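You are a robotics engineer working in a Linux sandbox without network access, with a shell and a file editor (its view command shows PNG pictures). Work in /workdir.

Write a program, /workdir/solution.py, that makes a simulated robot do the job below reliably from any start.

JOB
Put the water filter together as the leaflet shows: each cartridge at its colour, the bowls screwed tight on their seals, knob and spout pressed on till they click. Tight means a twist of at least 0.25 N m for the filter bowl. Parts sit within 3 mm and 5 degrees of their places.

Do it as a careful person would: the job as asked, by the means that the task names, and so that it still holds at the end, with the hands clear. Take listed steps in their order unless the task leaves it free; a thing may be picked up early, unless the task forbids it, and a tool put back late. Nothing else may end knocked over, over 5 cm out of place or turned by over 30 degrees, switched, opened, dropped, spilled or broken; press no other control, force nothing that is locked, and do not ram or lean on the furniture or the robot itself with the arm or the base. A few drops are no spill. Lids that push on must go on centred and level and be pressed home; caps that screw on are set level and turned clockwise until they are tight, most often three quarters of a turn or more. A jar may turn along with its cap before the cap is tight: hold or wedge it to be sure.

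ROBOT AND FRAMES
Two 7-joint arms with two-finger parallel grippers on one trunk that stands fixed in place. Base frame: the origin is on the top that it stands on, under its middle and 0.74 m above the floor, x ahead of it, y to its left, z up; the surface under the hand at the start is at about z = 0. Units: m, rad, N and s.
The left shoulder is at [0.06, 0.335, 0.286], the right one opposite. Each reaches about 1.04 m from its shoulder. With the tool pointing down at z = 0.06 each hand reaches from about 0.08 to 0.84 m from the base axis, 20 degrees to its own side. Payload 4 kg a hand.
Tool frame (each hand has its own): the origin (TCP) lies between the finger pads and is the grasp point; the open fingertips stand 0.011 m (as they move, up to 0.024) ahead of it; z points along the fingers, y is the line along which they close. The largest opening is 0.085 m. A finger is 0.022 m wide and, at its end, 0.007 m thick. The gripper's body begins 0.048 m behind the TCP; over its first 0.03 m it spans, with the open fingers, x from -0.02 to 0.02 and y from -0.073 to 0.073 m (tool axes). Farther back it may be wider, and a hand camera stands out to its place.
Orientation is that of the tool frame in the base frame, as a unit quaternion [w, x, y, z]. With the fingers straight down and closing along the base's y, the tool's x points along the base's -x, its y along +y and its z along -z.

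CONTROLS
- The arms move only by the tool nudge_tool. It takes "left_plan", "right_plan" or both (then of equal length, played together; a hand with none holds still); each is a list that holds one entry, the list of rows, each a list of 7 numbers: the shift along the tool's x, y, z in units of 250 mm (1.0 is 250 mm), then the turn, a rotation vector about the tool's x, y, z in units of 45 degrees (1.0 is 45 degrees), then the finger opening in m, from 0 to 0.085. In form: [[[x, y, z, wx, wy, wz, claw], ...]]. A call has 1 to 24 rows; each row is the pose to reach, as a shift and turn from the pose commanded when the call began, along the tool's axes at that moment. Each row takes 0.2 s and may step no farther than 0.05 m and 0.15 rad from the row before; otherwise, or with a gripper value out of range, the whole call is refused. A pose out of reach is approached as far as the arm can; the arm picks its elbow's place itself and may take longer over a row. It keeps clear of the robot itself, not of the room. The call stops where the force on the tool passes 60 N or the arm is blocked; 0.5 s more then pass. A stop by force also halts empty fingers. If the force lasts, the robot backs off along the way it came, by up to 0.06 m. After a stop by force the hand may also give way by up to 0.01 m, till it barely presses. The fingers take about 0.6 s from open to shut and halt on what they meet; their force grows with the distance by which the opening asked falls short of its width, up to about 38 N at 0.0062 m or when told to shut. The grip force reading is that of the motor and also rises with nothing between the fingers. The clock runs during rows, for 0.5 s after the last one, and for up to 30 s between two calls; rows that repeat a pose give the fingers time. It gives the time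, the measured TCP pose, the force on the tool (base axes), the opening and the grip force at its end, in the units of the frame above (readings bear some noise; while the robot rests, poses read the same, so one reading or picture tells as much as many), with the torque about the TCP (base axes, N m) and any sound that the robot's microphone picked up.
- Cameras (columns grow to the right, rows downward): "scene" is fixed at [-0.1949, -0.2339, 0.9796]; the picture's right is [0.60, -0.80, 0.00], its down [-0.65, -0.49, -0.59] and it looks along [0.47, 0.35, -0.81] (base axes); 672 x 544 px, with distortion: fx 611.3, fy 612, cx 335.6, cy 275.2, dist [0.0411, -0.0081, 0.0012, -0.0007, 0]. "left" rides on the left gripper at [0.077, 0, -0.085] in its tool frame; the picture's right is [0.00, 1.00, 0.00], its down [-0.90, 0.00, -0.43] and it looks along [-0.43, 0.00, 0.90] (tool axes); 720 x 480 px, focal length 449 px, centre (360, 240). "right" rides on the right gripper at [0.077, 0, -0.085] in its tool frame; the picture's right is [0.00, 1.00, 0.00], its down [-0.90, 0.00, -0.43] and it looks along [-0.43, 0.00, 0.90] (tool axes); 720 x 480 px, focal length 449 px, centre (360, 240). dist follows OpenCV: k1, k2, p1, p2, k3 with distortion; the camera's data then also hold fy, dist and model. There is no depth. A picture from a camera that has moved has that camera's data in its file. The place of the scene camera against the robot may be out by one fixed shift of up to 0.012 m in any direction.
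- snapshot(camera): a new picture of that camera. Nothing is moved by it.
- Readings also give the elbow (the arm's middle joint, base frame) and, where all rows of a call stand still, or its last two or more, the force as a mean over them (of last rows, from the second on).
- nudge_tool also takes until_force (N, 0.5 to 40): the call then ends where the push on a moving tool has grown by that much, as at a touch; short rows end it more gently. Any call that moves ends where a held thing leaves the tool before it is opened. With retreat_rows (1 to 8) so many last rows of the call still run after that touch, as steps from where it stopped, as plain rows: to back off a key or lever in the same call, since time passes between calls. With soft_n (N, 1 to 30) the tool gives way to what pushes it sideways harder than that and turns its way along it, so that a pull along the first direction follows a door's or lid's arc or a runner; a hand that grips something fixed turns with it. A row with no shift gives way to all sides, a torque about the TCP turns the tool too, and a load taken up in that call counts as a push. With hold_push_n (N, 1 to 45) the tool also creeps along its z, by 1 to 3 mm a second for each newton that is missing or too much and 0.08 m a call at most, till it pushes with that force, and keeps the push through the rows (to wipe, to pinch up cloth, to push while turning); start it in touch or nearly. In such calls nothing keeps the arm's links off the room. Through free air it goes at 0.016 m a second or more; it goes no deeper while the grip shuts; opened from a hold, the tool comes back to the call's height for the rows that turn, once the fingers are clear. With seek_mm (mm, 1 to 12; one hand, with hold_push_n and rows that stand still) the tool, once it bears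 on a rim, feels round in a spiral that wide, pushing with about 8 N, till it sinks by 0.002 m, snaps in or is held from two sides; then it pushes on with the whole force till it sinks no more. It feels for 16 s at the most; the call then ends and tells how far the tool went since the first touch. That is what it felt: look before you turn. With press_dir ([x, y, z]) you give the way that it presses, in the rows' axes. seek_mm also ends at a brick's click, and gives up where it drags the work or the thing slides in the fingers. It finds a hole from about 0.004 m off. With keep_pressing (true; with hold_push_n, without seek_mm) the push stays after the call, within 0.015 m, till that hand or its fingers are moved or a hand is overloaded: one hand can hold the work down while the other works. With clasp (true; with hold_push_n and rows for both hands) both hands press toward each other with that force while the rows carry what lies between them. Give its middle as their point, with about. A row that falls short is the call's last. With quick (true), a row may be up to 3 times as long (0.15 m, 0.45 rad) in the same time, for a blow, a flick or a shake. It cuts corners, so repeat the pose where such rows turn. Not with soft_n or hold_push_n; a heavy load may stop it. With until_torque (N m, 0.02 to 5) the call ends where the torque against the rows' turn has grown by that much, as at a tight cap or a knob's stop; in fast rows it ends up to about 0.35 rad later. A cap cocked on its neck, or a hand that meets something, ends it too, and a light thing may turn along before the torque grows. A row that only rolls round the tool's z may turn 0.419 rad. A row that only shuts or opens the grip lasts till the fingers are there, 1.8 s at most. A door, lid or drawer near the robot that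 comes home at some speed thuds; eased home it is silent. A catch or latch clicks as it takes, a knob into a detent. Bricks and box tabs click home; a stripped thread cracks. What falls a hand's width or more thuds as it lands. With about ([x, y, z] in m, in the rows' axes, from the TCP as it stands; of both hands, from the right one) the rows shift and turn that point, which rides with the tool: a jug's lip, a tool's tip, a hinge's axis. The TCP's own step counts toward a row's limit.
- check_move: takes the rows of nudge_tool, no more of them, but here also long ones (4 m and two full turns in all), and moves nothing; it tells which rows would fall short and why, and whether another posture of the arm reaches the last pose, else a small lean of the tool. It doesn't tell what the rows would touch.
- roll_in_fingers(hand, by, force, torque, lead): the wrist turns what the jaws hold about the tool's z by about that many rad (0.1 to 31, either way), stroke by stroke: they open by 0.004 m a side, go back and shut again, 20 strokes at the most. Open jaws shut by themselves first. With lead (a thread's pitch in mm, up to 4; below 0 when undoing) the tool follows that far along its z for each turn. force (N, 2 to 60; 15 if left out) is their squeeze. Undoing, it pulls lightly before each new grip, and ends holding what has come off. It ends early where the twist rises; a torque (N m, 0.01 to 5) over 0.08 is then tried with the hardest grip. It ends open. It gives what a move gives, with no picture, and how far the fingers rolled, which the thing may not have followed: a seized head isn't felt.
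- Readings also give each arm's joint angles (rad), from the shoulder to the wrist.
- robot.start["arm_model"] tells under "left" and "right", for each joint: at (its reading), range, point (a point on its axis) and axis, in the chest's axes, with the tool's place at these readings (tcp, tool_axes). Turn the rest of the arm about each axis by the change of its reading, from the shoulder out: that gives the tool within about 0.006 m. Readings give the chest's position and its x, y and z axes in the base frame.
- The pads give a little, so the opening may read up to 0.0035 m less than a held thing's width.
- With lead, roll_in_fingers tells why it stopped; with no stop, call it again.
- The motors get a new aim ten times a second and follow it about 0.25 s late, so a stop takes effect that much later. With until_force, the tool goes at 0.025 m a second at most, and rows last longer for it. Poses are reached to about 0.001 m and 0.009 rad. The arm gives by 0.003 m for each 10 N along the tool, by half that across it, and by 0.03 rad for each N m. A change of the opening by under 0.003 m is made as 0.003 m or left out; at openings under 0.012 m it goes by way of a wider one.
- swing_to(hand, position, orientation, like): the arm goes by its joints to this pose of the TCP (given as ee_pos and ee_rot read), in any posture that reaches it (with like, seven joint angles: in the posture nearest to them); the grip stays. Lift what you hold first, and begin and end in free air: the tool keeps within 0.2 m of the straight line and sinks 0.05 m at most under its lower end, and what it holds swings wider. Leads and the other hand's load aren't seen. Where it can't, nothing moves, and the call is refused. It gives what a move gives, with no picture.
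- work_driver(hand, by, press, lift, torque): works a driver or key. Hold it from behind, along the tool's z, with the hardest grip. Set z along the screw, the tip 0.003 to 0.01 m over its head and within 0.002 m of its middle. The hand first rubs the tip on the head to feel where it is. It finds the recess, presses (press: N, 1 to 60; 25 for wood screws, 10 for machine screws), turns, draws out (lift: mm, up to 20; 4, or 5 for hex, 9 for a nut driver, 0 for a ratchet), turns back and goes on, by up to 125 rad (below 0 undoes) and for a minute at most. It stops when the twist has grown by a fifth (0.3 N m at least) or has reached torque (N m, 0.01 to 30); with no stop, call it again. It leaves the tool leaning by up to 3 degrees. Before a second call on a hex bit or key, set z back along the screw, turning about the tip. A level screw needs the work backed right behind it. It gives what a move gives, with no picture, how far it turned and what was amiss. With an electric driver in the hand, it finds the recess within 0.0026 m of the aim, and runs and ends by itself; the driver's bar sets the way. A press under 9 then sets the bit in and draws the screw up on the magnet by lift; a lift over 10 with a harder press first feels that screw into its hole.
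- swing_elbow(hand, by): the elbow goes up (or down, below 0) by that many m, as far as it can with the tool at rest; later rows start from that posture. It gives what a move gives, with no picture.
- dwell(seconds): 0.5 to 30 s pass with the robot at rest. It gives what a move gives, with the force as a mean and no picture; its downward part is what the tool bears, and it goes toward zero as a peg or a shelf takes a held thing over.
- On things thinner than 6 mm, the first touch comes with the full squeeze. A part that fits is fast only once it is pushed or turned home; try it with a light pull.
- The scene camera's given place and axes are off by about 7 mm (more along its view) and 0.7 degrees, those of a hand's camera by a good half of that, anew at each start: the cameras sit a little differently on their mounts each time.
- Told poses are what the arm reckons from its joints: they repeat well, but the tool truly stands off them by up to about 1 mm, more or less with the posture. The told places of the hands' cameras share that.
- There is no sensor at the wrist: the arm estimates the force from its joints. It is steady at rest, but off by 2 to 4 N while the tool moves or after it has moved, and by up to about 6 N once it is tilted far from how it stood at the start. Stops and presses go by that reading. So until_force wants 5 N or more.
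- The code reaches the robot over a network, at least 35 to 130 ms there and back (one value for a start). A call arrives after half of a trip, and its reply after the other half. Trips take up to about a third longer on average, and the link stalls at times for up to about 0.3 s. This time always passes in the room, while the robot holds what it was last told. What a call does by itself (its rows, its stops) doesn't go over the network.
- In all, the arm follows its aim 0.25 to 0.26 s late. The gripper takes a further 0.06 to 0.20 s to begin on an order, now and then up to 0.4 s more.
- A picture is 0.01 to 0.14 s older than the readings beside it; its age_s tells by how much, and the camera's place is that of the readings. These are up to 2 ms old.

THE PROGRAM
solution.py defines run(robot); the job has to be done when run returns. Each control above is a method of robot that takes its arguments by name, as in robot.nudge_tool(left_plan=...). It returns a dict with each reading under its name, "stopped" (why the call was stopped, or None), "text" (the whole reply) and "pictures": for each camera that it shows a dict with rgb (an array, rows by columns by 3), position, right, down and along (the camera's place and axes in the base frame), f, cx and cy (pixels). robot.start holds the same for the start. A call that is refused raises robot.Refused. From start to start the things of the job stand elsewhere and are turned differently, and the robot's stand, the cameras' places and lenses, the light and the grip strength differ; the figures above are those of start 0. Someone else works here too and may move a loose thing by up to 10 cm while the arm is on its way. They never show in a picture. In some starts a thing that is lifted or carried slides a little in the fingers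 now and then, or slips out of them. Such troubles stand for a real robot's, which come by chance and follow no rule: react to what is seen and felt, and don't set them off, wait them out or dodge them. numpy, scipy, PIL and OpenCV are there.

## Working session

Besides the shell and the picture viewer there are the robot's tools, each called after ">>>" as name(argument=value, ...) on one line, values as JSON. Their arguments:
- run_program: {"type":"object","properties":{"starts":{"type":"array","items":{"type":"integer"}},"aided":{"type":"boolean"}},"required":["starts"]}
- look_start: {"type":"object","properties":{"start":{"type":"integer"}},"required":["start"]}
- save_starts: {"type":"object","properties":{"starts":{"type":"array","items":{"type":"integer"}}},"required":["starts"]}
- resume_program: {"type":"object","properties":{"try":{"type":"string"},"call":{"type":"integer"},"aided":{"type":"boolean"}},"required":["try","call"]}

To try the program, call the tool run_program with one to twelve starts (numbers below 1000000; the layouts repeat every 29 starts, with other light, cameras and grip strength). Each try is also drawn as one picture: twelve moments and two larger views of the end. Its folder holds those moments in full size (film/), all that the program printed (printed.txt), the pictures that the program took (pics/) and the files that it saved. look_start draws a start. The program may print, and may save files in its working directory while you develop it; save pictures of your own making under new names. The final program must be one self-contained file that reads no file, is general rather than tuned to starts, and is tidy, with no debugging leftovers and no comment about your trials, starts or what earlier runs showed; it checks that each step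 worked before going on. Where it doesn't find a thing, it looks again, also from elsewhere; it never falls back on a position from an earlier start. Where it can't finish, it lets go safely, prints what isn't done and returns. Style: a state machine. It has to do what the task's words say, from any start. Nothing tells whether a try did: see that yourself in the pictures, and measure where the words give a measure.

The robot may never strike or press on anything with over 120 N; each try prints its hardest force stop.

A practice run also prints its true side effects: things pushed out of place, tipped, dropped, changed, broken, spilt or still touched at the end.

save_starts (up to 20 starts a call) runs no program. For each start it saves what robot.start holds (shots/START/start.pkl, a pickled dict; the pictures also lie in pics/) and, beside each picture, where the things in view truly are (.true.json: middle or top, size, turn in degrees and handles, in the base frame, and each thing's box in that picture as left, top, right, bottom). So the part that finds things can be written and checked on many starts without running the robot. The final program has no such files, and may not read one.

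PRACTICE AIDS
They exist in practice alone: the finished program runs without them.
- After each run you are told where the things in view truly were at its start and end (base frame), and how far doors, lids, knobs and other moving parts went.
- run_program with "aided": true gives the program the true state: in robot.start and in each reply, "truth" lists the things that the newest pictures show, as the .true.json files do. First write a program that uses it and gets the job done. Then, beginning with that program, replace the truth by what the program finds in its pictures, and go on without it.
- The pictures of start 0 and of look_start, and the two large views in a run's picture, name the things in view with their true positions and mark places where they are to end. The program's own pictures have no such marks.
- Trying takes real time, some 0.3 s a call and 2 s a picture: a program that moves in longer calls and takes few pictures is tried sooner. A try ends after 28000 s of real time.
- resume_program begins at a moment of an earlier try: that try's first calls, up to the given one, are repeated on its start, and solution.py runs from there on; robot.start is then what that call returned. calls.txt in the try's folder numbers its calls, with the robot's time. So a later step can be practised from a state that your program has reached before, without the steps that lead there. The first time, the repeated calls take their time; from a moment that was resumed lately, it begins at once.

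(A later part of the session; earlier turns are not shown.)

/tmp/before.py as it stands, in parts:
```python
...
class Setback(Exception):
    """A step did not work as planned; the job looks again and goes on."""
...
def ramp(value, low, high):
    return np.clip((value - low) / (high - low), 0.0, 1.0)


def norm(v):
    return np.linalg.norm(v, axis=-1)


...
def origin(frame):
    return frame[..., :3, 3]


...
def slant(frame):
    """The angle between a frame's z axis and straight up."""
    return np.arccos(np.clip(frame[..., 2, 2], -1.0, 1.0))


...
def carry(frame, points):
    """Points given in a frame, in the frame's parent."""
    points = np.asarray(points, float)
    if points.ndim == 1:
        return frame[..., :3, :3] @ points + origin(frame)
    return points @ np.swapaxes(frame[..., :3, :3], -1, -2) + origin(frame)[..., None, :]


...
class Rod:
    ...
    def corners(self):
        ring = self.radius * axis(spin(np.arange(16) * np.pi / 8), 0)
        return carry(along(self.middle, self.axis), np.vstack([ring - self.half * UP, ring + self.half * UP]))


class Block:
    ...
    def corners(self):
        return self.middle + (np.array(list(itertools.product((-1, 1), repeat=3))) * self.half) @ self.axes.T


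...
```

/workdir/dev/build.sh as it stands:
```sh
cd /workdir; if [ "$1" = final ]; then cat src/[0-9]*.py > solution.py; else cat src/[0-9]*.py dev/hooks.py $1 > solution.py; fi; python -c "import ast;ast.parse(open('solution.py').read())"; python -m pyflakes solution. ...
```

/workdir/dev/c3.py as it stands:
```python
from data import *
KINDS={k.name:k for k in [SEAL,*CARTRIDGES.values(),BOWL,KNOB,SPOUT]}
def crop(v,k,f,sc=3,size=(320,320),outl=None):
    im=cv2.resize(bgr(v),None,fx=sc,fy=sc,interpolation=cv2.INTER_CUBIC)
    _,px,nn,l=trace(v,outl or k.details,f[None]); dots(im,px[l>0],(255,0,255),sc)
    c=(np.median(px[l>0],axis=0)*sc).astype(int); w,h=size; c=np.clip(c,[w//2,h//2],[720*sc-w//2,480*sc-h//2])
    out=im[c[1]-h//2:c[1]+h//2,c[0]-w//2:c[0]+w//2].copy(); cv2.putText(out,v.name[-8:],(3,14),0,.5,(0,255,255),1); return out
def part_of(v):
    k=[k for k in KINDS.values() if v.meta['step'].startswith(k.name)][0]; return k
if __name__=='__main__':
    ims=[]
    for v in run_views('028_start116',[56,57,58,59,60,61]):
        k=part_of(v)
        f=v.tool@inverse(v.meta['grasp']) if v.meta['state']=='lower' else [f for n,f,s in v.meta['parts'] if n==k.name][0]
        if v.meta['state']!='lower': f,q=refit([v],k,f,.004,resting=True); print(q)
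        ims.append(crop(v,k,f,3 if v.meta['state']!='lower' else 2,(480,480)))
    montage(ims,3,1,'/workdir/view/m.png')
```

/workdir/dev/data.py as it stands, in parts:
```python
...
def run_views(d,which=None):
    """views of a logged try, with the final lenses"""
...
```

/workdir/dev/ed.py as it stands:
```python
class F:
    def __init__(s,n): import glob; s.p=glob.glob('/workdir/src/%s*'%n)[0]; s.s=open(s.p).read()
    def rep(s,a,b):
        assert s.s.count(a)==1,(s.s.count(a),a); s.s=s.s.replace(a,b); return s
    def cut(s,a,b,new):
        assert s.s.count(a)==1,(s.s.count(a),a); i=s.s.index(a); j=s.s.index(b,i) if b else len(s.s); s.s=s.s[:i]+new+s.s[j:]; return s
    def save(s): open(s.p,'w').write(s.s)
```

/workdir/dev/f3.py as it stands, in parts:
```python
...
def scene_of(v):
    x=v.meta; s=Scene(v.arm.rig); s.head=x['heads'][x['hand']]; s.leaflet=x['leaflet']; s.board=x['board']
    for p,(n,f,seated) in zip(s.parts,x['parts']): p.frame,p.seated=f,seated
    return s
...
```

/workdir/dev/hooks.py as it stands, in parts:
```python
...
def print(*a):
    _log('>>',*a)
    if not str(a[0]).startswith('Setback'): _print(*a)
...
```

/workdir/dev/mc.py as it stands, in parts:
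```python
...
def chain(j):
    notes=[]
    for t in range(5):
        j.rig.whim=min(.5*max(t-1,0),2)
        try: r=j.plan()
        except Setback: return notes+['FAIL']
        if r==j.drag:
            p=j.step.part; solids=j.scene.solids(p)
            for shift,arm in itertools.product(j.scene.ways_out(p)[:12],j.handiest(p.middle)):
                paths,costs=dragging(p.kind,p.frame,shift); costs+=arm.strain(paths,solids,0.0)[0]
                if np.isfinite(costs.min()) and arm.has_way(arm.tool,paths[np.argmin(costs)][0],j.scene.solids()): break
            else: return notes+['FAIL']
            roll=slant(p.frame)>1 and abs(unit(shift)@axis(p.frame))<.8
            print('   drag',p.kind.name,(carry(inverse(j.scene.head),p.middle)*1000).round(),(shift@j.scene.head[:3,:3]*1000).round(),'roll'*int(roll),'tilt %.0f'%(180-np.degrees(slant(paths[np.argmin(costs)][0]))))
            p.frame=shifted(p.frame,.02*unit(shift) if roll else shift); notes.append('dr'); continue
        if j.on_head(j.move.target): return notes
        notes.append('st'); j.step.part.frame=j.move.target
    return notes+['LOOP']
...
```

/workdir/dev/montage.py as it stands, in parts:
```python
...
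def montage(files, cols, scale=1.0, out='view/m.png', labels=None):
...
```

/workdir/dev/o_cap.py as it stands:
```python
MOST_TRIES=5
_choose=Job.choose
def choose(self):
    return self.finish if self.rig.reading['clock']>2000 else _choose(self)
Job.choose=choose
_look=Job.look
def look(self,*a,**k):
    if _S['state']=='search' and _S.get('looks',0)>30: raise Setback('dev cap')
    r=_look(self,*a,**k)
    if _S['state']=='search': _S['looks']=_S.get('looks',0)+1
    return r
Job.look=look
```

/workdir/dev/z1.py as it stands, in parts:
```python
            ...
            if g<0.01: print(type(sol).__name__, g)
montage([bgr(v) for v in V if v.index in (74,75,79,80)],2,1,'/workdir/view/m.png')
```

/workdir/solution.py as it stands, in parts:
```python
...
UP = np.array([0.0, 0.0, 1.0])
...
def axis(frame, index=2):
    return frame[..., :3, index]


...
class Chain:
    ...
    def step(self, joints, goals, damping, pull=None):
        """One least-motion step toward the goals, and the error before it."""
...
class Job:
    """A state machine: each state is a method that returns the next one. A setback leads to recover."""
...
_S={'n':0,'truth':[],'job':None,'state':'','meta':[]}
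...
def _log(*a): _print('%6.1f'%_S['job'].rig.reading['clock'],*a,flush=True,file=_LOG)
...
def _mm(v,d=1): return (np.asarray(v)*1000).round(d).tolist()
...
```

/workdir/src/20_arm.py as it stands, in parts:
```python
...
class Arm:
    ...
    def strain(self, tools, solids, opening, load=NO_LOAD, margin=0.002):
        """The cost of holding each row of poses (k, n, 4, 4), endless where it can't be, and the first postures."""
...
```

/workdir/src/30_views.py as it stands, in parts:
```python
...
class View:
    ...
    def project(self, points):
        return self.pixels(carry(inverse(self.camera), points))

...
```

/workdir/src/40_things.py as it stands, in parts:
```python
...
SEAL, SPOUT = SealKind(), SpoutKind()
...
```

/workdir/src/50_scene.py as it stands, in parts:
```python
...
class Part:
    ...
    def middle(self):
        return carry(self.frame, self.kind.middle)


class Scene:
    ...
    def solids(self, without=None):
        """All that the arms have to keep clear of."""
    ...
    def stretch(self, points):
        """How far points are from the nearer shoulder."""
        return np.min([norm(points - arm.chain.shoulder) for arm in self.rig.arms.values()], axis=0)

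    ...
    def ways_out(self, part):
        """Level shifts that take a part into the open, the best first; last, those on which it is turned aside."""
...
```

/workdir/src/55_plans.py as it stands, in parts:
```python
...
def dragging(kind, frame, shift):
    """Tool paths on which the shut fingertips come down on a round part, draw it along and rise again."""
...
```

```bash
cd /workdir/dev && python - <<'EOF'
from f3 import *
P=np.array([0.457,0.021,0.056]); ims=[]
for v in run_views('064_start475',range(87,200)):
    px=v.project(P[None])[0]; d=norm(origin(v.camera)-P)
    if 60<px[0]<660 and 60<px[1]<330:
        t=[t for t in v.truth if 'bowl' in t['name'] and norm(np.array(t['centre'])-P)<.02]
        print(v.index,v.meta['state'],px.round(),round(d,2),[(x['centre'],x['tilt']) for x in t])
        im=bgr(v); cv2.circle(im,tuple(px.astype(int)),4,(255,0,255),-1); cv2.putText(im,str(v.index),(3,18),0,.6,(0,255,255),2); ims.append(im)
montage(ims[:6],3,0.7,'/workdir/view/m.png')
EOF
sed -n 1,300p ../src/45_finding.py
```

```text
87 search [600. 213.] 0.31 [([0.457, 0.021, 0.056], 138)]
89 search [334. 213.] 0.3 [([0.457, 0.021, 0.056], 138)]
90 search [349. 230.] 0.32 [([0.457, 0.021, 0.056], 138)]
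93 search [ 71. 137.] 0.46 [([0.457, 0.021, 0.056], 138)]
94 search [385. 196.] 0.29 [([0.457, 0.021, 0.056], 138)]
95 search [370. 218.] 0.31 [([0.457, 0.021, 0.056], 138)]
109 search [207. 324.] 0.52 [([0.457, 0.021, 0.056], 138)]
111 search [148. 319.] 0.52 [([0.457, 0.021, 0.056], 138)]
129 search [602. 211.] 0.31 [([0.457, 0.021, 0.056], 138)]
134 search [346. 241.] 0.33 [([0.457, 0.021, 0.056], 138)]
135 search [396. 147.] 0.28 [([0.457, 0.021, 0.056], 138)]
143 search [464. 163.] 0.36 [([0.457, 0.021, 0.056], 138)]
144 search [334. 158.] 0.33 [([0.457, 0.021, 0.056], 138)]
145 search [337. 185.] 0.34 [([0.457, 0.021, 0.056], 138)]
# ---------------------------------------------------------------- finding things

FLAT_PLAY = [0.01, 0.01, 0.0005, 0.0, 0.0, 0.05]


def pooled(views, layer, outlines, frames, gap, solids=()):
    """The contrast of outlines over all views, and how many whole outlines' worth of them is in sight."""
    match, shown = np.sum([contrast(view, view.clear(solids), layer, outlines, frames, gap) for view in views], axis=0)
    return match / np.maximum(shown, 1e-6), shown


def find_head(views):
    """The head is a white body with a green neck; its other circles tell which way round it lies."""
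    found = []
    for view in views:
        green = (view.layers["green"] * view.clear() > 0.5).astype(np.uint8)
        _, _, stats, centres = cv2.connectedComponentsWithStats(green)
        spots = view.at_height(centres[1:][stats[1:, cv2.CC_STAT_AREA] > 100], 0.042) * [1, 1, 0]
        if not len(spots):
            continue
        necks = pose(spots[:, None, None], spin(np.arange(90)[:, None] * np.pi / 45))
        frames = (necks @ pose(-np.array(NECKS))).reshape(-1, 4, 4)
        match, shown = contrast(view, view.clear(), "grey", HEAD_BODY, frames, 0.014)
        for frame in frames[np.argsort(-match)[:8]][np.sort(-match)[:8] < -0.5]:
            frame, share = fit([view], HEAD_STAGES, frame, FLAT_PLAY)
            found.append((share * contrast(view, view.clear(), "grey", HEAD_BODY, frame[None], 0.014)[0][0], frame))
    merit, head = max(found, key=lambda item: item[0], default=(0.0, None))
    return head if merit > 0.5 else None


def neck_colours(views, head):
    """The neck that shows each cartridge's colour, or None where the pictures don't tell."""
    green, light = np.zeros((2, len(NECKS)))
    ring = 0.009 * axis(spin(np.arange(8) * np.pi / 4), 0) + 0.042 * UP
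    for view in views:
        pixels = view.project(carry(head, np.array(NECKS)[:, None] + ring))
        if sample(view.clear(), pixels).min() > 0.99:
            green += sample(view.layers["green"], pixels).mean(axis=1)
            light += sample(view.light, pixels).mean(axis=1)
    if green.max() < 0.3:
        return None
    black, white = sorted(set(range(len(NECKS))) - {green.argmax()}, key=lambda i: light[i])
    return {"white": NECKS[white], "green": NECKS[green.argmax()], "black": NECKS[black]}


def find_leaflet(views, head):
    """The leaflet stands behind the head and faces it."""
    x, y, yaw = np.meshgrid(np.arange(-0.16, 0.25, 0.015), np.arange(0.14, 0.36, 0.012), np.arange(-0.5, 0.51, 0.06))
    frames = head @ pose(np.column_stack([x.ravel(), y.ravel(), 0 * x.ravel()]), spin(yaw.ravel()))
    match, shown = pooled(views, "grey", LEAFLET_EDGES, frames, 0.012, head_solids(head)[:1])
    best = np.argmax(match * shown / (shown + 0.3))
    stages = [(LEAFLET_EDGES, "grey", reach) for reach in (0.02, 0.01)]
    return fit(views, stages, frames[best], FLAT_PLAY)[0] if match[best] > 0.5 and shown[best] > 0.3 else None


def fit_board(views, board, solids=(), reach=0.004):
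    stages = [(BOARD_EDGES, "bright", wide) for wide in (reach, reach / 2) if wide > 0.004]
    stages += [(BOARD_EDGES, None, close) for close in (0.004, 0.002, 0.0015)]
    return fit(views, stages, board, [reach, reach / 2, 0.0, 0.0, 0.0, 5 * reach], solids)


def hangs(view, board, height):
    """Whether a view shows the board lifted by that much at its holder, and not flat."""
    lifted = board @ pose(BOARD_END, lean(-height / norm(HOLDER - BOARD_END))) @ pose(-BOARD_END)
    return fit_board([view], lifted)[1] > max(fit_board([view], board)[1] + 0.15, 0.55)


def find_board(views, seals):
    """The board lies under the row of seals, and its edges tell at which end the holder is."""
    found = []
    for first, second in itertools.permutations([origin(seal) * [1, 1, 0] for seal in seals], 2):
        for a, b in itertools.combinations(BOSSES, 2):
            if abs(norm(second - first) - norm(b - a)) < 0.006:
                board = pose(first, spin(heading(second - first))) @ pose(-a)
                held = sum(min(norm(origin(inverse(board) @ seal)[:2] - boss[:2]) for boss in BOSSES) < 0.006
                           for seal in seals)
                found.append((held + fit_board(views, board)[1], board))
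    return max(found, key=lambda item: item[0], default=(0.0, None))[1]


def guesses(view, kind, floors, solids):
    """Rough poses in which a part would explain what the view shows, the likeliest first."""
    clear = view.clear(solids)
    scale = view.focal / view.camera[2, 3]
    mask = (view.layers[kind.layer] > 0.5).astype(np.uint8)
    wide = cv2.distanceTransform(mask, cv2.DIST_L2, 3) > 0.05 * scale
    mask[(cv2.distanceTransform(1 - wide.astype(np.uint8), cv2.DIST_L2, 3) < 0.055 * scale) | (clear == 0)] = 0
    nearness = cv2.distanceTransform(1 - mask, cv2.DIST_L2, 3) / scale
    step = max(round(kind.gap * scale), 2)
    seeds = step * np.argwhere(nearness[::step, ::step] < (kind.radius if kind is SEAL else 0.002))[:, ::-1]
    covered = np.where(clear > 0, ramp(nearness, 0.004, 0.0), 0.6).astype(np.float32)
    frames = []
    for rest in (raised(rest, floor) for floor in floors for rest in kind.rests):
        shifts = view.at_height(seeds, carry(rest, kind.middle)[2]) * [1, 1, 0]
        cover = sample(covered, view.project(carry(rest, kind.core) + shifts[:, None])).mean(axis=1)
        frames.append(shifted(rest, shifts[cover > 0.55]))
    frames = np.concatenate(frames)
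    frames = frames[::len(frames) // 12000 + 1]
    if len(frames):
        match, shown = contrast(view, clear, kind.layer, kind.rough, frames, 1.25 * kind.gap)
        merit = match / np.maximum(shown, 0.7)
        while merit.max() > 0.3:
            best = frames[merit.argmax()]
            near = norm(carry(frames, kind.middle) - carry(best, kind.middle)) < max(kind.radius, 0.025)
            merit[near & (np.abs(slant(frames) - slant(best)) < 1.0)] = 0.0
            yield best


def tumbled(views, solids, bearers):
    """Rough poses of a spout that leans on the bearers: random tries creep toward its streak in all the views."""
    line, chance, reach = SPOUT.outline[0].middles - SPOUT.middle, np.random.default_rng(0), 0.03
    streaks = [(view.layers["streak"] * view.clear(solids) > 0.5).astype(np.uint8) for view in views]
    maps = [ramp(cv2.distanceTransform(1 - streak, cv2.DIST_L2, 3), reach * view.focal / view.camera[2, 3], 0.0)
            for view, streak in zip(views, streaks)]

    def misses(points):
        return reach * (1 - np.array([sample(near, view.project(points)) for view, near in zip(views, maps)]))

    def merit(frames, width):
        points = carry(frames, line)
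        unborne = ramp(np.abs(clearance(points, 0.004, bearers)), 0.003, 0.003 + 3 * width)
        return np.exp(-misses(points) / width).mean(axis=(0, -1)) - 0.2 * unborne - ramp(slant(frames), 2.0, 2.5)

    pixels = 3 * np.argwhere(streaks[0][::3, ::3])[:, ::-1]
    seeds = np.concatenate([views[0].at_height(pixels, height) for height in np.arange(0.004, 0.16, 0.004)])
    seeds = seeds[misses(seeds).max(axis=0) < 0.001]
    if not len(seeds):
        return []
    frames = pose(chance.choice(seeds, 60000), turn(2 * chance.normal(size=(60000, 3))))
    frames = frames @ pose(-chance.choice(line, len(frames)))
    for width in np.geomspace(0.014, 0.002, 12):
        frames = frames[np.argsort(-merit(frames, width))[:round(3e6 * width ** 2)]]
        steps = 0.6 * width * np.linspace(0.0, 1.0, 40)[:, None] * chance.normal(size=(len(frames), 40, 6))
        tries = frames[:, None] @ pose(steps[..., :3], turn(steps[..., 3:] * [20, 20, 40]))
        frames = tries[np.arange(len(tries)), merit(tries, width).argmax(axis=1)]
    return list(frames @ pose(-SPOUT.middle))


def fit_about(views, stages, frame, pivot, play, solids=()):
    """Fits a part whose play is given along and about the axes of another frame, the pivot."""
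    to_part = inverse(pivot) @ frame

    def placed(outline):
        def seen(eyes):
            points, outward, stretch = outline(carry(inverse(to_part), eyes))
            return carry(to_part, points), outward @ to_part[:3, :3].T, stretch @ to_part[:3, :3].T
        return seen

    stages = [([placed(outline) for outline in outlines], layer, reach) for outlines, layer, reach in stages]
    pivot, share = fit(views, stages, pivot, play, solids)
    return pivot @ to_part, share


def refit(views, kind, frame, reach, solids=(), resting=False):
    """Fits a part near a pose. One that is resting can only shift and turn on what bears it."""
    play = [reach, reach, 0.0, 0.0, 0.0, 0.2] if resting else [reach] * 3 + [20 * reach] * 3
    return fit_about(views, kind.stages(reach), frame, pose(carry(frame, kind.middle)), play, solids)


def offset_from(view, kind, frame, solids):
    """How far sideways of a frame a close view shows the resting part; None if it isn't thereabouts."""
    middle, play = carry(frame, kind.middle), [0.004, 0.004, 0.001, 0.0, 0.0, 0.2]
    seen, share = fit_about([view], kind.stages(0.004), frame, pose(middle), play, solids)
    near = share > 0.3 and norm((origin(seen) - origin(frame))[:2]) < 0.005
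    return (carry(seen, kind.middle) - middle) * [1, 1, 0] if near else None


def sits(view, kind, home, solids):
    """Whether a view shows the part at its place on the head."""
    if kind is SEAL:
        frame, share = refit([view], kind, home, 0.003, solids)
    else:
        stages = [(kind.details, None, reach) for reach in (0.003, 0.002, 0.001)]
        frame, share = fit([view], stages, home, [0.002, 0.002, 0.0003, 0.02, 0.02, 0.1 * (kind is SPOUT)], solids)
    distance, angle = apart(frame, home)
    return share > 0.5 and distance < 0.0045 and (angle if kind is SPOUT else slant(frame)) < 0.1


def fit_in_hand(views, tool, kind, frame, taken):
    """Where a held part truly is. Since the hand took it, at the pose taken, it may have slid down and swung."""
    play = [0.003, 0.002, 0.003, 0.2, 0.15, 0.1] if kind is SEAL else [0.003, 0.0004, 0.003, 0.008, 0.06, 0.008]
    was_up = tool[:3, :3] @ taken[2, :3]
    ups = unit([UP, UP + was_up, was_up]) if was_up[2] < 0.9 else [UP]
    tries = [(tool, 0.0015, 0.0)]
    for (slide, up), swing in itertools.product([(0, UP), *itertools.product((1, 2, 3), ups)], range(-2, 3)):
        pivot = shifted(tool, -0.008 * slide * up) @ pose(axes=lean(0.12 * swing))
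        tries.append((pivot, 0.007, 0.05 + 0.03 * (slide + abs(swing))))
    best, merit = frame, 0.35
    for pivot, reach, doubt in tries:
        held, share = fit_about(views, kind.stages(reach), pivot @ inverse(tool) @ frame, pivot, play)
        if share - doubt > merit:
            best, merit = held, share - doubt
    return best


def in_sight(view, kind, frame, solids):
    return contrast(view, view.clear(solids), kind.layer, kind.outline, frame[None], kind.gap)[1][0]


def likeness(views, kind, frame, solids):
    """How much of a part's outline at that pose has its colour inside and not outside, from 0 to 1."""
    match, shown = np.hstack([contrast(view, view.clear(solids), kind.layer, kind.outline, frame[None], kind.gap)
                              for view in views])
    return float(match.sum() / max(shown.sum(), 1e-6) * min(shown.max() / 0.75, 1.0))


def right_shade(views, kind, frame, solids):
    """One if a white or black cartridge looks as it should, nil if not, and between if no view tells.

    Light and shade make their sides much alike, but only the black one is darker than its own collars.
    """
    if kind not in (CARTRIDGES["white"], CARTRIDGES["black"]):
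        return 1.0
    around = axis(spin(np.arange(16) * np.pi / 8), 0)
    heights = np.array([0.025, 0.04, 0.052, 0.064, 0.079, 0.002, 0.005, 0.008, 0.096, 0.099, 0.102])
    points, sides, collars = carry(frame, heights[:, None, None] * UP + kind.radius * around), [], []
    for view in views:
        pixels = view.project(points)
        facing = np.sum(around @ frame[:3, :3].T * unit(origin(view.camera) - points), axis=-1) > 0.25
        light, shown = sample(view.light, pixels), facing & (sample(view.clear(solids), pixels) > 0.99)
        if shown[:5].sum() > 3 and shown[5:].any():
            sides.append(np.median(light[:5][shown[:5]]))
            collars.append(max(np.median(ring[seen]) for ring, seen in zip(light[5:], shown[5:]) if seen.any()))
    if not sides:
        return 0.65
    ringed = np.mean(collars) - np.mean(sides) > 0.55
    return float(ringed if kind is CARTRIDGES["black"] else not ringed and np.mean(sides) > -0.5)


def turned_over(kind, frame):
    return frame @ pose(kind.length * UP, np.diag([1.0, -1.0, -1.0]))


def hollowness(views, frame):
    """Above nil if the end of a knob at that frame shows a dark hole, below if it is plain, nil if it is hidden."""
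    around, votes = KNOB.radius * axis(spin(np.arange(16) * np.pi / 8), 0), []
    for view in views:
        inner, outer = (view.project(carry(frame, share * around)) for share in (0.12, 0.75))
        if sample(view.clear(), outer).min() > 0.99 and axis(frame) @ unit(origin(frame) - origin(view.camera)) > 0.25:
            votes.append(np.median(sample(view.light, outer)) - np.median(sample(view.light, inner)) - 0.2)
    return float(np.clip(np.mean(votes), -0.2, 0.2)) if votes else 0.0


def appraise(views, kind, frame, solids, resting=True):
    """Fits a part near a pose; returns how well edges and colour bear it out, from 0 to 1, and its frame.

    A colourless part stands out only against the table.
    """
    views = [view for view in views if in_sight(view, kind, frame, solids) > 0.3]
    if not views:
        return 0.0, frame
    frame, merit = refit(views, kind, frame, 0.007, solids, resting and kind is not SEAL)
    if kind.layer not in ("grey", "streak") or kind.lowest(frame) < BOARD_TOP:
        merit += (likeness(views, kind, frame, solids) - merit) * (0.45 if kind in (BOWL, SPOUT) else 0.6)
    if kind is KNOB:
        merit += 0.25 * (hollowness(views, frame) - hollowness(views, turned_over(kind, frame)))
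    return merit * right_shade(views, kind, frame, solids), frame


def same_pose(kind, a, b):
    if kind is SPOUT:
        return norm(carry(a, kind.core) - carry(b, kind.core)).max() < 0.008
    return norm(carry(a, kind.middle) - carry(b, kind.middle)) < 0.004 and abs(axis(a) @ axis(b)) > 0.98


def candidates(views, kind, starts, solids):
    """The appraisals of a part at rough poses, either way round where its ends differ, the best first."""
    found, tried = [], []
    for start in starts:
        if not any(same_pose(kind, start, other) for other in tried):
            ends = [start, turned_over(kind, start)] if kind in (BOWL, KNOB) else [start]
            found += [appraise(views, kind, end, solids) for end in ends]
            tried += [start, found[-1][1]]
    return sorted(found, key=lambda item: -item[0])


def or_leaning(views, kind, merit, frame, solids):
    """An appraisal of a part that rests flat, unless the views fit much better with one that leans on something."""
    if sum(in_sight(view, kind, frame, solids) > 0.3 for view in views) < 2:
        return merit, frame
    leaning = appraise(views, kind, frame, solids, resting=False)
    askew = kind is SPOUT and slant(frame) > 0.3 and carry(frame, kind.middle)[2] > 0.01
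    return leaning if leaning[0] > merit + 0.12 * (not askew) else (merit, frame)


def rough_poses(views, kind, solids, floor=0.0):
    floors = (floor, SHOULDER, DECK) if kind is SEAL else (floor,)
    return [guess for view in views for guess in itertools.islice(guesses(view, kind, floors, solids), 8)]


def measure(views, kind, frame, solids):
    """The merit and the pose of a part near a frame, and whether the views leave no doubt which way round it is."""
    near = [guess for guess in rough_poses(views, kind, solids)
            if norm(carry(guess, kind.middle) - carry(frame, kind.middle)) < 0.02 + kind.length / 4]
    found = candidates(views, kind, [frame] + near, solids)
    merit, frame = found[0]
    rivals = [rival for rival, other in found if axis(other) @ axis(frame) < 0.8]
    sure = kind not in (BOWL, KNOB) or all(rival < merit - 0.04 for rival in rivals)
    return (*or_leaning(views, kind, merit, frame, solids), sure)
```

View /workdir/view/m.png

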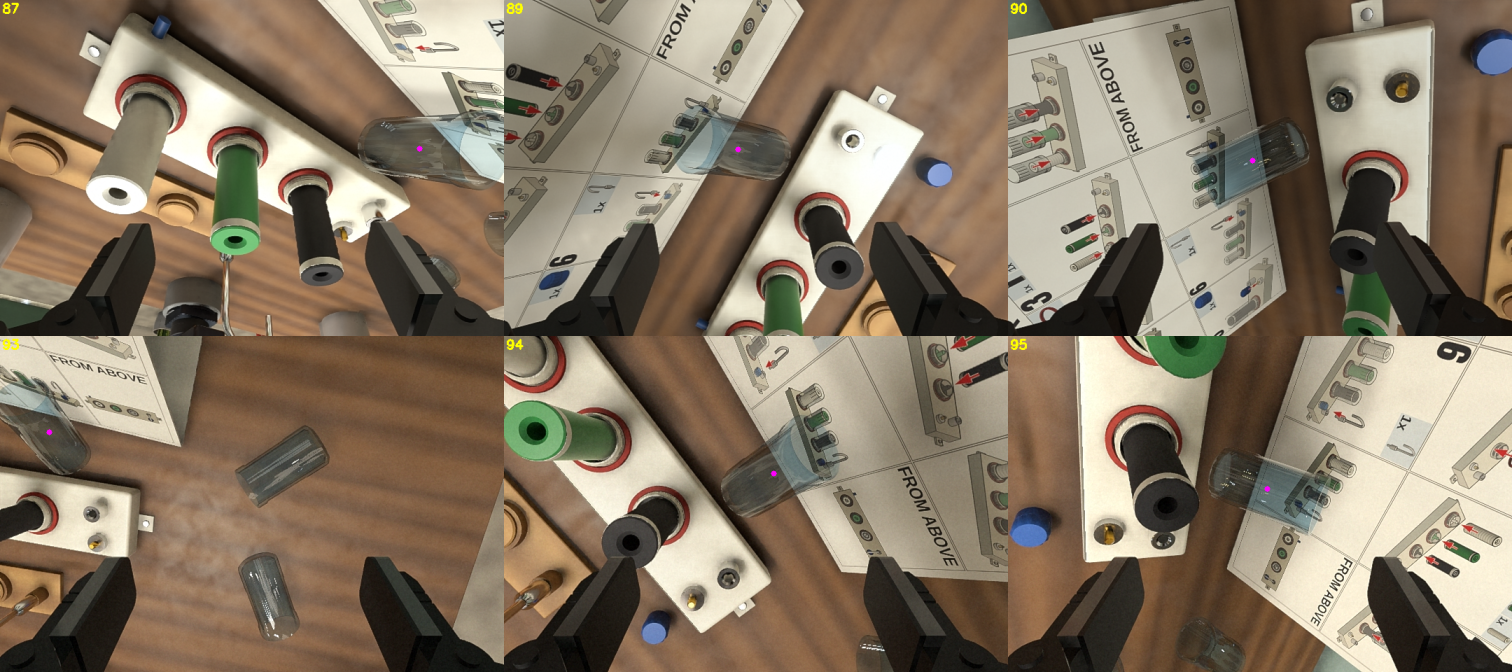

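```bash
cd /workdir/dev && grep -n "class Rod" -A28 ../src/10_geometry.py; cat o_dr.py
```

```text
127:class Rod:
128-    """A solid cylinder."""
129-
130-    def __init__(self, a, b, radius):
131-        a, b = np.asarray(a, float), np.asarray(b, float)
132-        self.middle, self.axis, self.half, self.radius = (a + b) / 2, unit(b - a), norm(b - a) / 2, radius
133-        self.bound = math.hypot(self.half, radius)
134-
135-    def distance(self, points):
136-        offset = points - self.middle
137-        height = offset @ self.axis
138-        side = np.sqrt(np.maximum(np.einsum("...i,...i", offset, offset) - height ** 2, 0.0)) - self.radius
139-        end = np.abs(height) - self.half
140-        return np.hypot(np.maximum(side, 0.0), np.maximum(end, 0.0)) + np.minimum(np.maximum(side, end), 0.0)
141-
142-    def corners(self):
143-        ring = self.radius * axis(spin(np.arange(16) * np.pi / 8), 0)
144-        return carry(along(self.middle, self.axis), np.vstack([ring - self.half * UP, ring + self.half * UP]))
145-
146-
147-class Block:
148-    """A solid box between two corners given in a frame."""
149-
150-    def __init__(self, frame, low, high):
151-        low, high = np.asarray(low, float), np.asarray(high, float)
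152-        self.middle, self.axes, self.half = carry(frame, (low + high) / 2), frame[:3, :3], (high - low) / 2
153-        self.bound = norm(self.half)
154-
155-    def distance(self, points):
# forced drags before the first plan of a cartridge, a bowl and the knob; only those steps are run
import os as _os,re as _re
_n=int((_re.findall(r'start(\d+)',_os.getcwd()) or [0])[0])
_seen={}
_plan=Job.plan
_ways=Scene.ways_out
def ways_out(self,part):
    w=_ways(self,part)
    if _S.get('forced'):
        r=np.random.default_rng(_n); w=w[norm(w)<(0.05 if _n%2 else 0.17)]; w=w[r.permutation(len(w))]
    return w
Scene.ways_out=ways_out
def plan(self):
    k=self.step.kind
    if _seen.get(k.name,0)<2: _seen[k.name]=_seen.get(k.name,0)+1; _S['forced']=True; return self.drag
    self.step.done=True
    return self.choose
Job.plan=plan
ONLY=lambda q:q.name in('white cartridge at the white neck','bowl at the white neck','knob')
_dragging=dragging
def dragging(kind,frame,shift):
    _S['shift']=shift; _S['from']=carry(frame,kind.middle); _S['ax']=axis(frame); return _dragging(kind,frame,shift)
_drag=Job.drag
def drag(self):
    r=_drag(self); _log('   DRAG',self.step.kind.name,'from',_mm(_S['from'],0),'axis',_S['ax'].round(2),'by',_mm(_S['shift'],0)); return r
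Job.drag=drag
_ex=Job.examine
def examine(self):
    r=_ex(self)
    if 'from' in _S and self.step.part.frame is not None: _log('   NOW',self.step.kind.name,_mm(self.step.part.middle-_S['from'],0),'tilt %.0f'%np.degrees(slant(self.step.part.frame)))
    return r
Job.examine=examine
```

```bash
cd /workdir/dev && cat > _e.py <<'EOF'
from ed import F
F('55').rep('''    """Tool paths on which the shut fingertips come down on a round part, draw it along and rise again."""
    top = carry(frame, kind.middle)
    top[2] = kind.solids(frame)[0].corners()[:, 2].max()
''','''    """Tool paths on which the shut fingertips come down on a part's thickest piece, draw it along and rise again."""
    rod = max(kind.solids(frame), key=lambda solid: solid.radius)
    top = np.append(rod.middle[:2], rod.corners()[:, 2].max())
''').save()
F('60').rep('''        if kind in (SEAL, SPOUT):
            raise Setback(f"no hand can bring the {kind.name} to its place")
''','''        if kind is SEAL or kind is SPOUT and slant(part.frame) < 1.0:
            raise Setback(f"no hand can bring the {kind.name} to its place")
''').rep('''"""A round part that lies too tightly''','''"""A part that lies too tightly''').save()
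EOF
python _e.py && rm _e.py && sed -i 's/roll=slant(p.frame)>1 and/roll=p.kind is not SPOUT and slant(p.frame)>1 and/' mc.py && cat > z4.py <<'EOF'
from f3 import *
v=list(run_views('064_start480',[113]))[0]
s=scene_of(v); p=s.spout; arms=list(v.arm.rig.arms.values()); solids=s.solids(p)
for sh in s.ways_out(p)[:12]:
    paths,costs=dragging(SPOUT,p.frame,sh)
    print((sh@s.head[:3,:3]*1000).round(),[round(float((costs+a.strain(paths,solids,0.0)[0]).min()),1) for a in arms])
EOF
python z4.py; time python mc.py spout 348
```

```text
[160.  -0.   0.] [inf, 2.4]
[240.  -0.   0.] [inf, inf]
[155.  41.   0.] [4.3, 3.4]
[232.  62.   0.] [inf, inf]
[80. -0.  0.] [2.8, 1.9]
[39. 10.  0.] [3.1, 2.5]
[155. -41.   0.] [inf, 2.6]
[139. -80.   0.] [inf, 2.4]
[ 113. -113.    0.] [inf, 1.9]
[232. -62.   0.] [inf, 3.4]
[ 208. -120.    0.] [inf, 2.8]
[ 170. -170.    0.] [inf, 2.4]
   drag spout [244. -80.   6.] [40. -0.  0.]  tilt 20
   drag spout [284. -80.   6.] [40. -0.  0.]  tilt 20
   drag spout [324. -80.   6.] [40. -0.  0.]  tilt 40
   drag spout [364. -80.   6.] [40. -0.  0.]  tilt 40
   drag spout [404. -80.   6.] [40. -0.  0.]  tilt 40
   drag spout [ 76. -66.   7.] [ 77. -21.   0.]  tilt 20
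   drag spout [158. -74.   6.] [160.  -0.   0.]  tilt 40
   drag spout [  63. -124.    7.] [240.   0.   0.]  tilt 0
spout 1/348 stagings 100 174s 103(244,-79)dddddL
real	2m54.645s
user	2m41.414s
sys	0m4.341s
```

```bash
cd /workdir/dev && cat > _e.py <<'EOF'
from ed import F
F('50').rep('''        cost = 8 * norm(shifts) - 150 * gaps[:, -1] - 30 * gaps.mean(axis=1) + 1000 * rub
''','''        remote = ramp(self.stretch(part.middle + shifts), 0.65, 1.05)
        cost = 8 * (norm(shifts) + remote) - 150 * gaps[:, -1] - 30 * gaps.mean(axis=1) + 1000 * rub
''').save()
EOF
python _e.py && rm _e.py && python z4.py | head -5; (python mc.py spout 348 > /tmp/a.txt &  python mc.py bowl,knob 116 > /tmp/b.txt; wait); cat /tmp/a.txt; grep -v drag /tmp/b.txt
```

```text
[160.  -0.   0.] [inf, 2.4]
[80. -0.  0.] [2.8, 1.9]
[39. 10.  0.] [3.1, 2.5]
[155.  41.   0.] [4.3, 3.4]
[240.  -0.   0.] [inf, inf]
   drag spout [244. -80.   6.] [ -62. -232.    0.]  tilt 20
   drag spout [ 76. -66.   7.] [ 77. -21.   0.]  tilt 20
   drag spout [158. -74.   6.] [-39.  10.   0.]  tilt 20
   drag spout [120. -64.   6.] [160.  -0.   0.]  tilt 40
   drag spout [  63. -124.    7.] [240.   0.   0.]  tilt 0
spout 0/348 stagings 96 170s 
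bowl 0/116 stagings 18 93s 
knob 0/116 stagings 91 124s 
```

```bash
cd /workdir && cat > dev/o_sd.py <<'EOF'
_DROPSEL=lambda r:[('spout',0.2)]
MOST_TRIES=9
ONLY=lambda q:q.name in('spout',)
_plan=Job.plan
def plan(self):
    if slant(self.step.part.frame)>1 and not _S.get('dragged'): _S['dragged']=1; return self.drag
    return _plan(self)
Job.plan=plan
_dragging=dragging
def dragging(kind,frame,shift):
    _S['shift']=shift; _S['from']=carry(frame,0.035*UP); _S['ax']=axis(frame); return _dragging(kind,frame,shift)
_drag=Job.drag
def drag(self):
    r=_drag(self); _log('   DRAG',self.step.kind.name,'from',_mm(_S['from'],0),'axis',_S['ax'].round(2),'by',_mm(_S['shift'],0)); return r
Job.drag=drag
_ex=Job.examine
def examine(self):
    r=_ex(self)
    if 'from' in _S and self.step.part.frame is not None: _log('   NOW',_mm(carry(self.step.part.frame,0.035*UP)-_S['from'],0),'tilt %.0f'%np.degrees(slant(self.step.part.frame)))
    return r
Job.examine=examine
EOF
sh dev/build.sh "dev/o_cap.py dev/o_sd.py dev/o_drop.py" && wc -l solution.py
```

```text
2552 solution.py
```

>>> run_program(starts=[480,485,486,488,490,491], aided=true)

```text
start 480: the program ran to its end; ended at 279 s after 152 calls; force stops 0; side effects: none; picture: runs/065_start480/film.png
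truly, at the start (base frame, m): rubber seal middle [0.404, -0.135, 0.023], turned 1.0 degrees; white cartridge middle [0.325, 0.113, 0.052], turned -33.0 degrees; rubber seal middle [0.484, -0.133, 0.023], turned 1.0 degrees; green cartridge middle [0.253, 0.111, 0.052], turned -177.0 degrees; rubber seal middle [0.564, -0.132, 0.023], turned 1.0 degrees; black cartridge middle [0.263, -0.131, 0.052], turned 59.0 degrees; filter bowl middle [0.668, -0.269, 0.028], turned -2.0 degrees; filter bowl middle [0.781, 0.087, 0.028], turned 165.0 degrees; filter bowl middle [0.982, 0.056, 0.028], turned -58.0 degrees; spout middle [0.668, -0.13, 0.086], turned 91.0 degrees; tap knob middle [0.744, -0.143, 0.013], turned 157.0 degrees; parts board middle [0.516, -0.133, 0.016], turned 1.0 degrees; leaflet middle [0.523, 0.31, 0.133], turned 3.0 degrees
truly, at the end (base frame, m): rubber seal middle [0.404, -0.136, 0.023], turned 0.0 degrees; white cartridge middle [0.325, 0.113, 0.052], turned -33.0 degrees; rubber seal middle [0.484, -0.136, 0.023], turned 0.0 degrees; green cartridge middle [0.253, 0.111, 0.052], turned -177.0 degrees; rubber seal middle [0.564, -0.135, 0.023], turned 0.0 degrees; black cartridge middle [0.263, -0.131, 0.052], turned 59.0 degrees; filter bowl middle [0.668, -0.269, 0.028], turned -2.0 degrees; filter bowl middle [0.781, 0.087, 0.028], turned 165.0 degrees; filter bowl middle [0.982, 0.056, 0.028], turned -58.0 degrees; spout middle [0.686, 0.035, 0.111], turned 3.0 degrees; tap knob middle [0.744, -0.143, 0.013], turned 157.0 degrees; leaflet middle [0.523, 0.31, 0.133], turned 3.0 degrees
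The water filter is put together.
setbacks 1

start 485: the program ran to its end; ended at 363 s after 203 calls; force stops 0; side effects: none; picture: runs/065_start485/film.png
truly, at the start (base frame, m): rubber seal middle [0.218, 0.276, 0.023], turned -86.0 degrees; white cartridge middle [0.484, 0.329, 0.052], turned 94.0 degrees; rubber seal middle [0.224, 0.196, 0.023], turned -86.0 degrees; green cartridge middle [0.348, 0.44, 0.052], turned 0.0 degrees; rubber seal middle [0.229, 0.116, 0.023], turned -86.0 degrees; black cartridge middle [0.223, 0.401, 0.052], turned -150.0 degrees; filter bowl middle [0.119, -0.098, 0.028], turned 147.0 degrees; filter bowl middle [0.508, -0.167, 0.028], turned 55.0 degrees; filter bowl middle [0.36, -0.239, 0.028], turned -61.0 degrees; spout middle [0.237, 0.012, 0.086], turned 4.0 degrees; tap knob middle [0.303, -0.063, 0.013], turned -167.0 degrees; leaflet middle [0.629, 0.154, 0.133], turned -93.0 degrees; parts board middle [0.226, 0.164, 0.016], turned -86.0 degrees
truly, at the end (base frame, m): rubber seal middle [0.218, 0.276, 0.023], turned -85.0 degrees; white cartridge middle [0.484, 0.329, 0.052], turned 94.0 degrees; rubber seal middle [0.225, 0.196, 0.023], turned -85.0 degrees; green cartridge middle [0.348, 0.44, 0.052], turned 0.0 degrees; rubber seal middle [0.232, 0.116, 0.023], turned -85.0 degrees; black cartridge middle [0.223, 0.401, 0.052], turned -150.0 degrees; filter bowl middle [0.117, -0.098, 0.028], turned 148.0 degrees; filter bowl middle [0.508, -0.167, 0.028], turned 55.0 degrees; filter bowl middle [0.36, -0.239, 0.028], turned -61.0 degrees; spout middle [0.385, -0.035, 0.111], turned -90.0 degrees; tap knob middle [0.303, -0.063, 0.013], turned -167.0 degrees
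The water filter is put together.
setbacks 1

start 486: the program ran to its end; ended at 370 s after 191 calls; force stops 0; side effects: none; picture: runs/065_start486/film.png
truly, at the start (base frame, m): rubber seal middle [0.229, 0.318, 0.023], turned -80.0 degrees; white cartridge middle [0.459, 0.414, 0.052], turned -46.0 degrees; rubber seal middle [0.242, 0.239, 0.023], turned -80.0 degrees; green cartridge middle [0.258, 0.504, 0.052], turned -31.0 degrees; rubber seal middle [0.256, 0.16, 0.023], turned -80.0 degrees; black cartridge middle [0.395, 0.378, 0.052], turned 117.0 degrees; filter bowl middle [0.299, -0.283, 0.028], turned -107.0 degrees; filter bowl middle [0.411, -0.147, 0.028], turned 95.0 degrees; filter bowl middle [0.439, -0.306, 0.028], turned 8.0 degrees; spout middle [0.273, 0.057, 0.086], turned 10.0 degrees; tap knob middle [0.244, -0.132, 0.013], turned -159.0 degrees; leaflet middle [0.621, 0.114, 0.133], turned -92.0 degrees; parts board middle [0.247, 0.207, 0.016], turned -80.0 degrees
truly, at the end (base frame, m): rubber seal middle [0.222, 0.315, 0.023], turned -91.0 degrees; white cartridge middle [0.459, 0.414, 0.052], turned -46.0 degrees; rubber seal middle [0.22, 0.235, 0.023], turned -91.0 degrees; green cartridge middle [0.258, 0.504, 0.052], turned -31.0 degrees; rubber seal middle [0.22, 0.156, 0.023], turned -91.0 degrees; black cartridge middle [0.395, 0.378, 0.052], turned 117.0 degrees; filter bowl middle [0.299, -0.283, 0.028], turned -107.0 degrees; filter bowl middle [0.411, -0.147, 0.028], turned 95.0 degrees; filter bowl middle [0.439, -0.306, 0.028], turned 8.0 degrees; spout middle [0.385, -0.035, 0.111], turned -90.0 degrees; tap knob middle [0.244, -0.132, 0.013], turned -159.0 degrees
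The water filter is put together.
setbacks 1

start 488: the program ran to its end; ended at 372 s after 182 calls; force stops 0; side effects: none; picture: runs/065_start488/film.png
truly, at the start (base frame, m): rubber seal middle [0.212, 0.103, 0.023], turned -82.0 degrees; white cartridge middle [0.476, 0.131, 0.052], turned 118.0 degrees; rubber seal middle [0.224, 0.024, 0.023], turned -82.0 degrees; green cartridge middle [0.55, 0.31, 0.052], turned -130.0 degrees; rubber seal middle [0.236, -0.056, 0.023], turned -82.0 degrees; black cartridge middle [0.404, 0.174, 0.052], turned -156.0 degrees; filter bowl middle [0.226, -0.336, 0.028], turned -142.0 degrees; filter bowl middle [0.443, -0.384, 0.029], turned 94.0 degrees; filter bowl middle [0.419, -0.522, 0.028], turned 38.0 degrees; spout middle [0.251, -0.159, 0.086], turned 8.0 degrees; tap knob middle [0.333, -0.232, 0.013], turned 95.0 degrees; leaflet middle [0.623, -0.099, 0.133], turned -93.0 degrees; parts board middle [0.228, -0.008, 0.016], turned -82.0 degrees
truly, at the end (base frame, m): rubber seal middle [0.212, 0.103, 0.023], turned -81.0 degrees; white cartridge middle [0.476, 0.131, 0.052], turned 118.0 degrees; rubber seal middle [0.224, 0.023, 0.023], turned -81.0 degrees; green cartridge middle [0.55, 0.31, 0.052], turned -130.0 degrees; rubber seal middle [0.236, -0.056, 0.023], turned -81.0 degrees; black cartridge middle [0.404, 0.174, 0.052], turned -156.0 degrees; filter bowl middle [0.226, -0.336, 0.028], turned -142.0 degrees; filter bowl middle [0.443, -0.384, 0.029], turned 94.0 degrees; filter bowl middle [0.419, -0.522, 0.028], turned 38.0 degrees; spout middle [0.385, -0.235, 0.111], turned -90.0 degrees; tap knob middle [0.333, -0.245, 0.013], turned 96.0 degrees
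The water filter is put together.
setbacks 1

start 490: the program ran to its end; ended at 330 s after 186 calls; force stops 0; side effects: none; picture: runs/065_start490/film.png
truly, at the start (base frame, m): rubber seal middle [0.254, 0.218, 0.023], turned -99.0 degrees; white cartridge middle [0.354, 0.461, 0.052], turned -2.0 degrees; rubber seal middle [0.242, 0.139, 0.023], turned -99.0 degrees; green cartridge middle [0.451, 0.511, 0.052], turned 89.0 degrees; rubber seal middle [0.23, 0.059, 0.023], turned -99.0 degrees; black cartridge middle [0.375, 0.402, 0.052], turned 151.0 degrees; filter bowl middle [0.296, -0.214, 0.028], turned 24.0 degrees; filter bowl middle [0.563, -0.206, 0.028], turned 9.0 degrees; filter bowl middle [0.432, -0.233, 0.028], turned -5.0 degrees; spout middle [0.214, -0.044, 0.086], turned -9.0 degrees; tap knob middle [0.336, -0.089, 0.013], turned 140.0 degrees; leaflet middle [0.613, 0.123, 0.133], turned -99.0 degrees; parts board middle [0.237, 0.107, 0.016], turned -99.0 degrees
truly, at the end (base frame, m): rubber seal middle [0.254, 0.216, 0.023], turned -99.0 degrees; white cartridge middle [0.354, 0.461, 0.052], turned -2.0 degrees; rubber seal middle [0.242, 0.137, 0.023], turned -99.0 degrees; green cartridge middle [0.451, 0.511, 0.052], turned 89.0 degrees; rubber seal middle [0.23, 0.058, 0.023], turned -99.0 degrees; black cartridge middle [0.375, 0.402, 0.052], turned 151.0 degrees; filter bowl middle [0.335, -0.198, 0.029], turned 31.0 degrees; filter bowl middle [0.563, -0.206, 0.028], turned 9.0 degrees; filter bowl middle [0.432, -0.233, 0.028], turned -5.0 degrees; spout middle [0.385, -0.035, 0.111], turned -90.0 degrees; tap knob middle [0.336, -0.089, 0.013], turned 140.0 degrees
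The water filter is put together.
setbacks 1

start 491: the program ran to its end; ended at 436 s after 216 calls; force stops 0; side effects: none; picture: runs/065_start491/film.png
truly, at the start (base frame, m): rubber seal middle [0.265, 0.232, 0.023], turned -106.0 degrees; white cartridge middle [0.479, 0.305, 0.052], turned -46.0 degrees; rubber seal middle [0.242, 0.155, 0.023], turned -106.0 degrees; green cartridge middle [0.482, 0.405, 0.052], turned 15.0 degrees; rubber seal middle [0.22, 0.079, 0.023], turned -106.0 degrees; black cartridge middle [0.307, 0.327, 0.052], turned -36.0 degrees; filter bowl middle [0.311, -0.169, 0.054], turned -116.0 degrees; filter bowl middle [0.537, -0.181, 0.028], turned 126.0 degrees; filter bowl middle [0.366, -0.314, 0.028], turned 167.0 degrees; spout middle [0.191, -0.022, 0.086], turned -16.0 degrees; tap knob middle [0.208, -0.111, 0.013], turned 39.0 degrees; leaflet middle [0.633, 0.153, 0.133], turned -91.0 degrees; parts board middle [0.233, 0.125, 0.016], turned -106.0 degrees
truly, at the end (base frame, m): rubber seal middle [0.265, 0.232, 0.023], turned -106.0 degrees; white cartridge middle [0.479, 0.305, 0.052], turned -46.0 degrees; rubber seal middle [0.242, 0.155, 0.023], turned -106.0 degrees; green cartridge middle [0.482, 0.405, 0.052], turned 15.0 degrees; rubber seal middle [0.22, 0.079, 0.023], turned -106.0 degrees; black cartridge middle [0.307, 0.327, 0.052], turned -36.0 degrees; filter bowl middle [0.311, -0.169, 0.054], turned -116.0 degrees; filter bowl middle [0.537, -0.181, 0.028], turned 126.0 degrees; filter bowl middle [0.366, -0.314, 0.028], turned 167.0 degrees; spout middle [0.385, -0.035, 0.111], turned -91.0 degrees; tap knob middle [0.208, -0.111, 0.013], turned 39.0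 degrees
The water filter is put together.
setbacks 1
```

```bash
cd /workdir && for d in runs/065*; do echo == $d; grep -E "FORCED|DRAG|NOW|>>|STAGING|Error" $d/log.txt | cut -c1-150; done
```

```text
== runs/065_start480
 165.8    FORCED SLIP at [650.0, -131.0, 188.0]
 165.8 >> Setback in bring: forced.
 278.9 >> The water filter is put together.
== runs/065_start485
 154.7    FORCED SLIP at [235.0, 34.0, 189.0]
 154.7 >> Setback in bring: forced.
 185.8    DRAG spout from [185.0, 24.0, 9.0] axis [-0.11 -0.99 -0.05] by [21.0, -77.0, 0.0]
 189.9    NOW [21.0, -77.0, 0.0] tilt 93
 189.9    left hold [0.0, 21.0, 97.0] tilt 45 STAGING [149.0, -160.0, 10.0] cpu 0.5
 244.5    NOW [-19.0, -216.0, -0.0] tilt 93
 299.9    NOW [224.0, -59.0, 63.0] tilt 0
 363.3 >> The water filter is put together.
== runs/065_start486
 176.4    FORCED SLIP at [297.0, 58.0, 193.0]
 176.4 >> Setback in bring: forced.
 230.0    DRAG spout from [325.0, 61.0, 9.0] axis [ 0.12 -0.99 -0.05] by [-139.0, -80.0, 0.0]
 251.8    NOW [-135.0, -79.0, 0.0] tilt 93
 319.7    NOW [89.0, -98.0, 62.0] tilt 0
 369.9 >> The water filter is put together.
== runs/065_start488
 157.5    FORCED SLIP at [249.0, -141.0, 210.0]
 157.5 >> Setback in bring: forced.
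 201.0    DRAG spout from [284.0, -152.0, 23.0] axis [ 0.58 -0.8   0.14] by [-0.0, -160.0, 0.0]
 219.7    NOW [-7.0, -30.0, -3.0] tilt 84
 282.9    NOW [130.0, -83.0, 49.0] tilt 0
 371.5 >> The water filter is put together.
== runs/065_start490
 164.4    FORCED SLIP at [217.0, -27.0, 189.0]
 164.4 >> Setback in bring: forced.
 220.8    DRAG spout from [260.0, -41.0, 17.0] axis [ 0.3  -0.94 -0.14] by [-113.0, -113.0, 0.0]
 222.5    NOW [-23.0, -20.0, -8.0] tilt 93
 228.5    NOW [-22.0, -20.0, -8.0] tilt 93
 275.4    NOW [155.0, 4.0, 55.0] tilt 0
 330.3 >> The water filter is put together.
== runs/065_start491
 167.1    FORCED SLIP at [196.0, -3.0, 189.0]
 167.1 >> Setback in bring: forced.
 195.1    DRAG spout from [139.0, 4.0, 11.0] axis [-0.35 -0.94 -0.04] by [-35.0, -20.0, 0.0]
 219.5    NOW [-36.0, -21.0, -3.0] tilt 93
 219.5    left hold [0.0, 21.0, 97.0] tilt 45 STAGING [149.0, -160.0, 10.0] cpu 0.4
 288.2    NOW [25.0, -194.0, -3.0] tilt 93
 362.4    NOW [274.0, -39.0, 60.0] tilt 0
 436.1 >> The water filter is put together.
```

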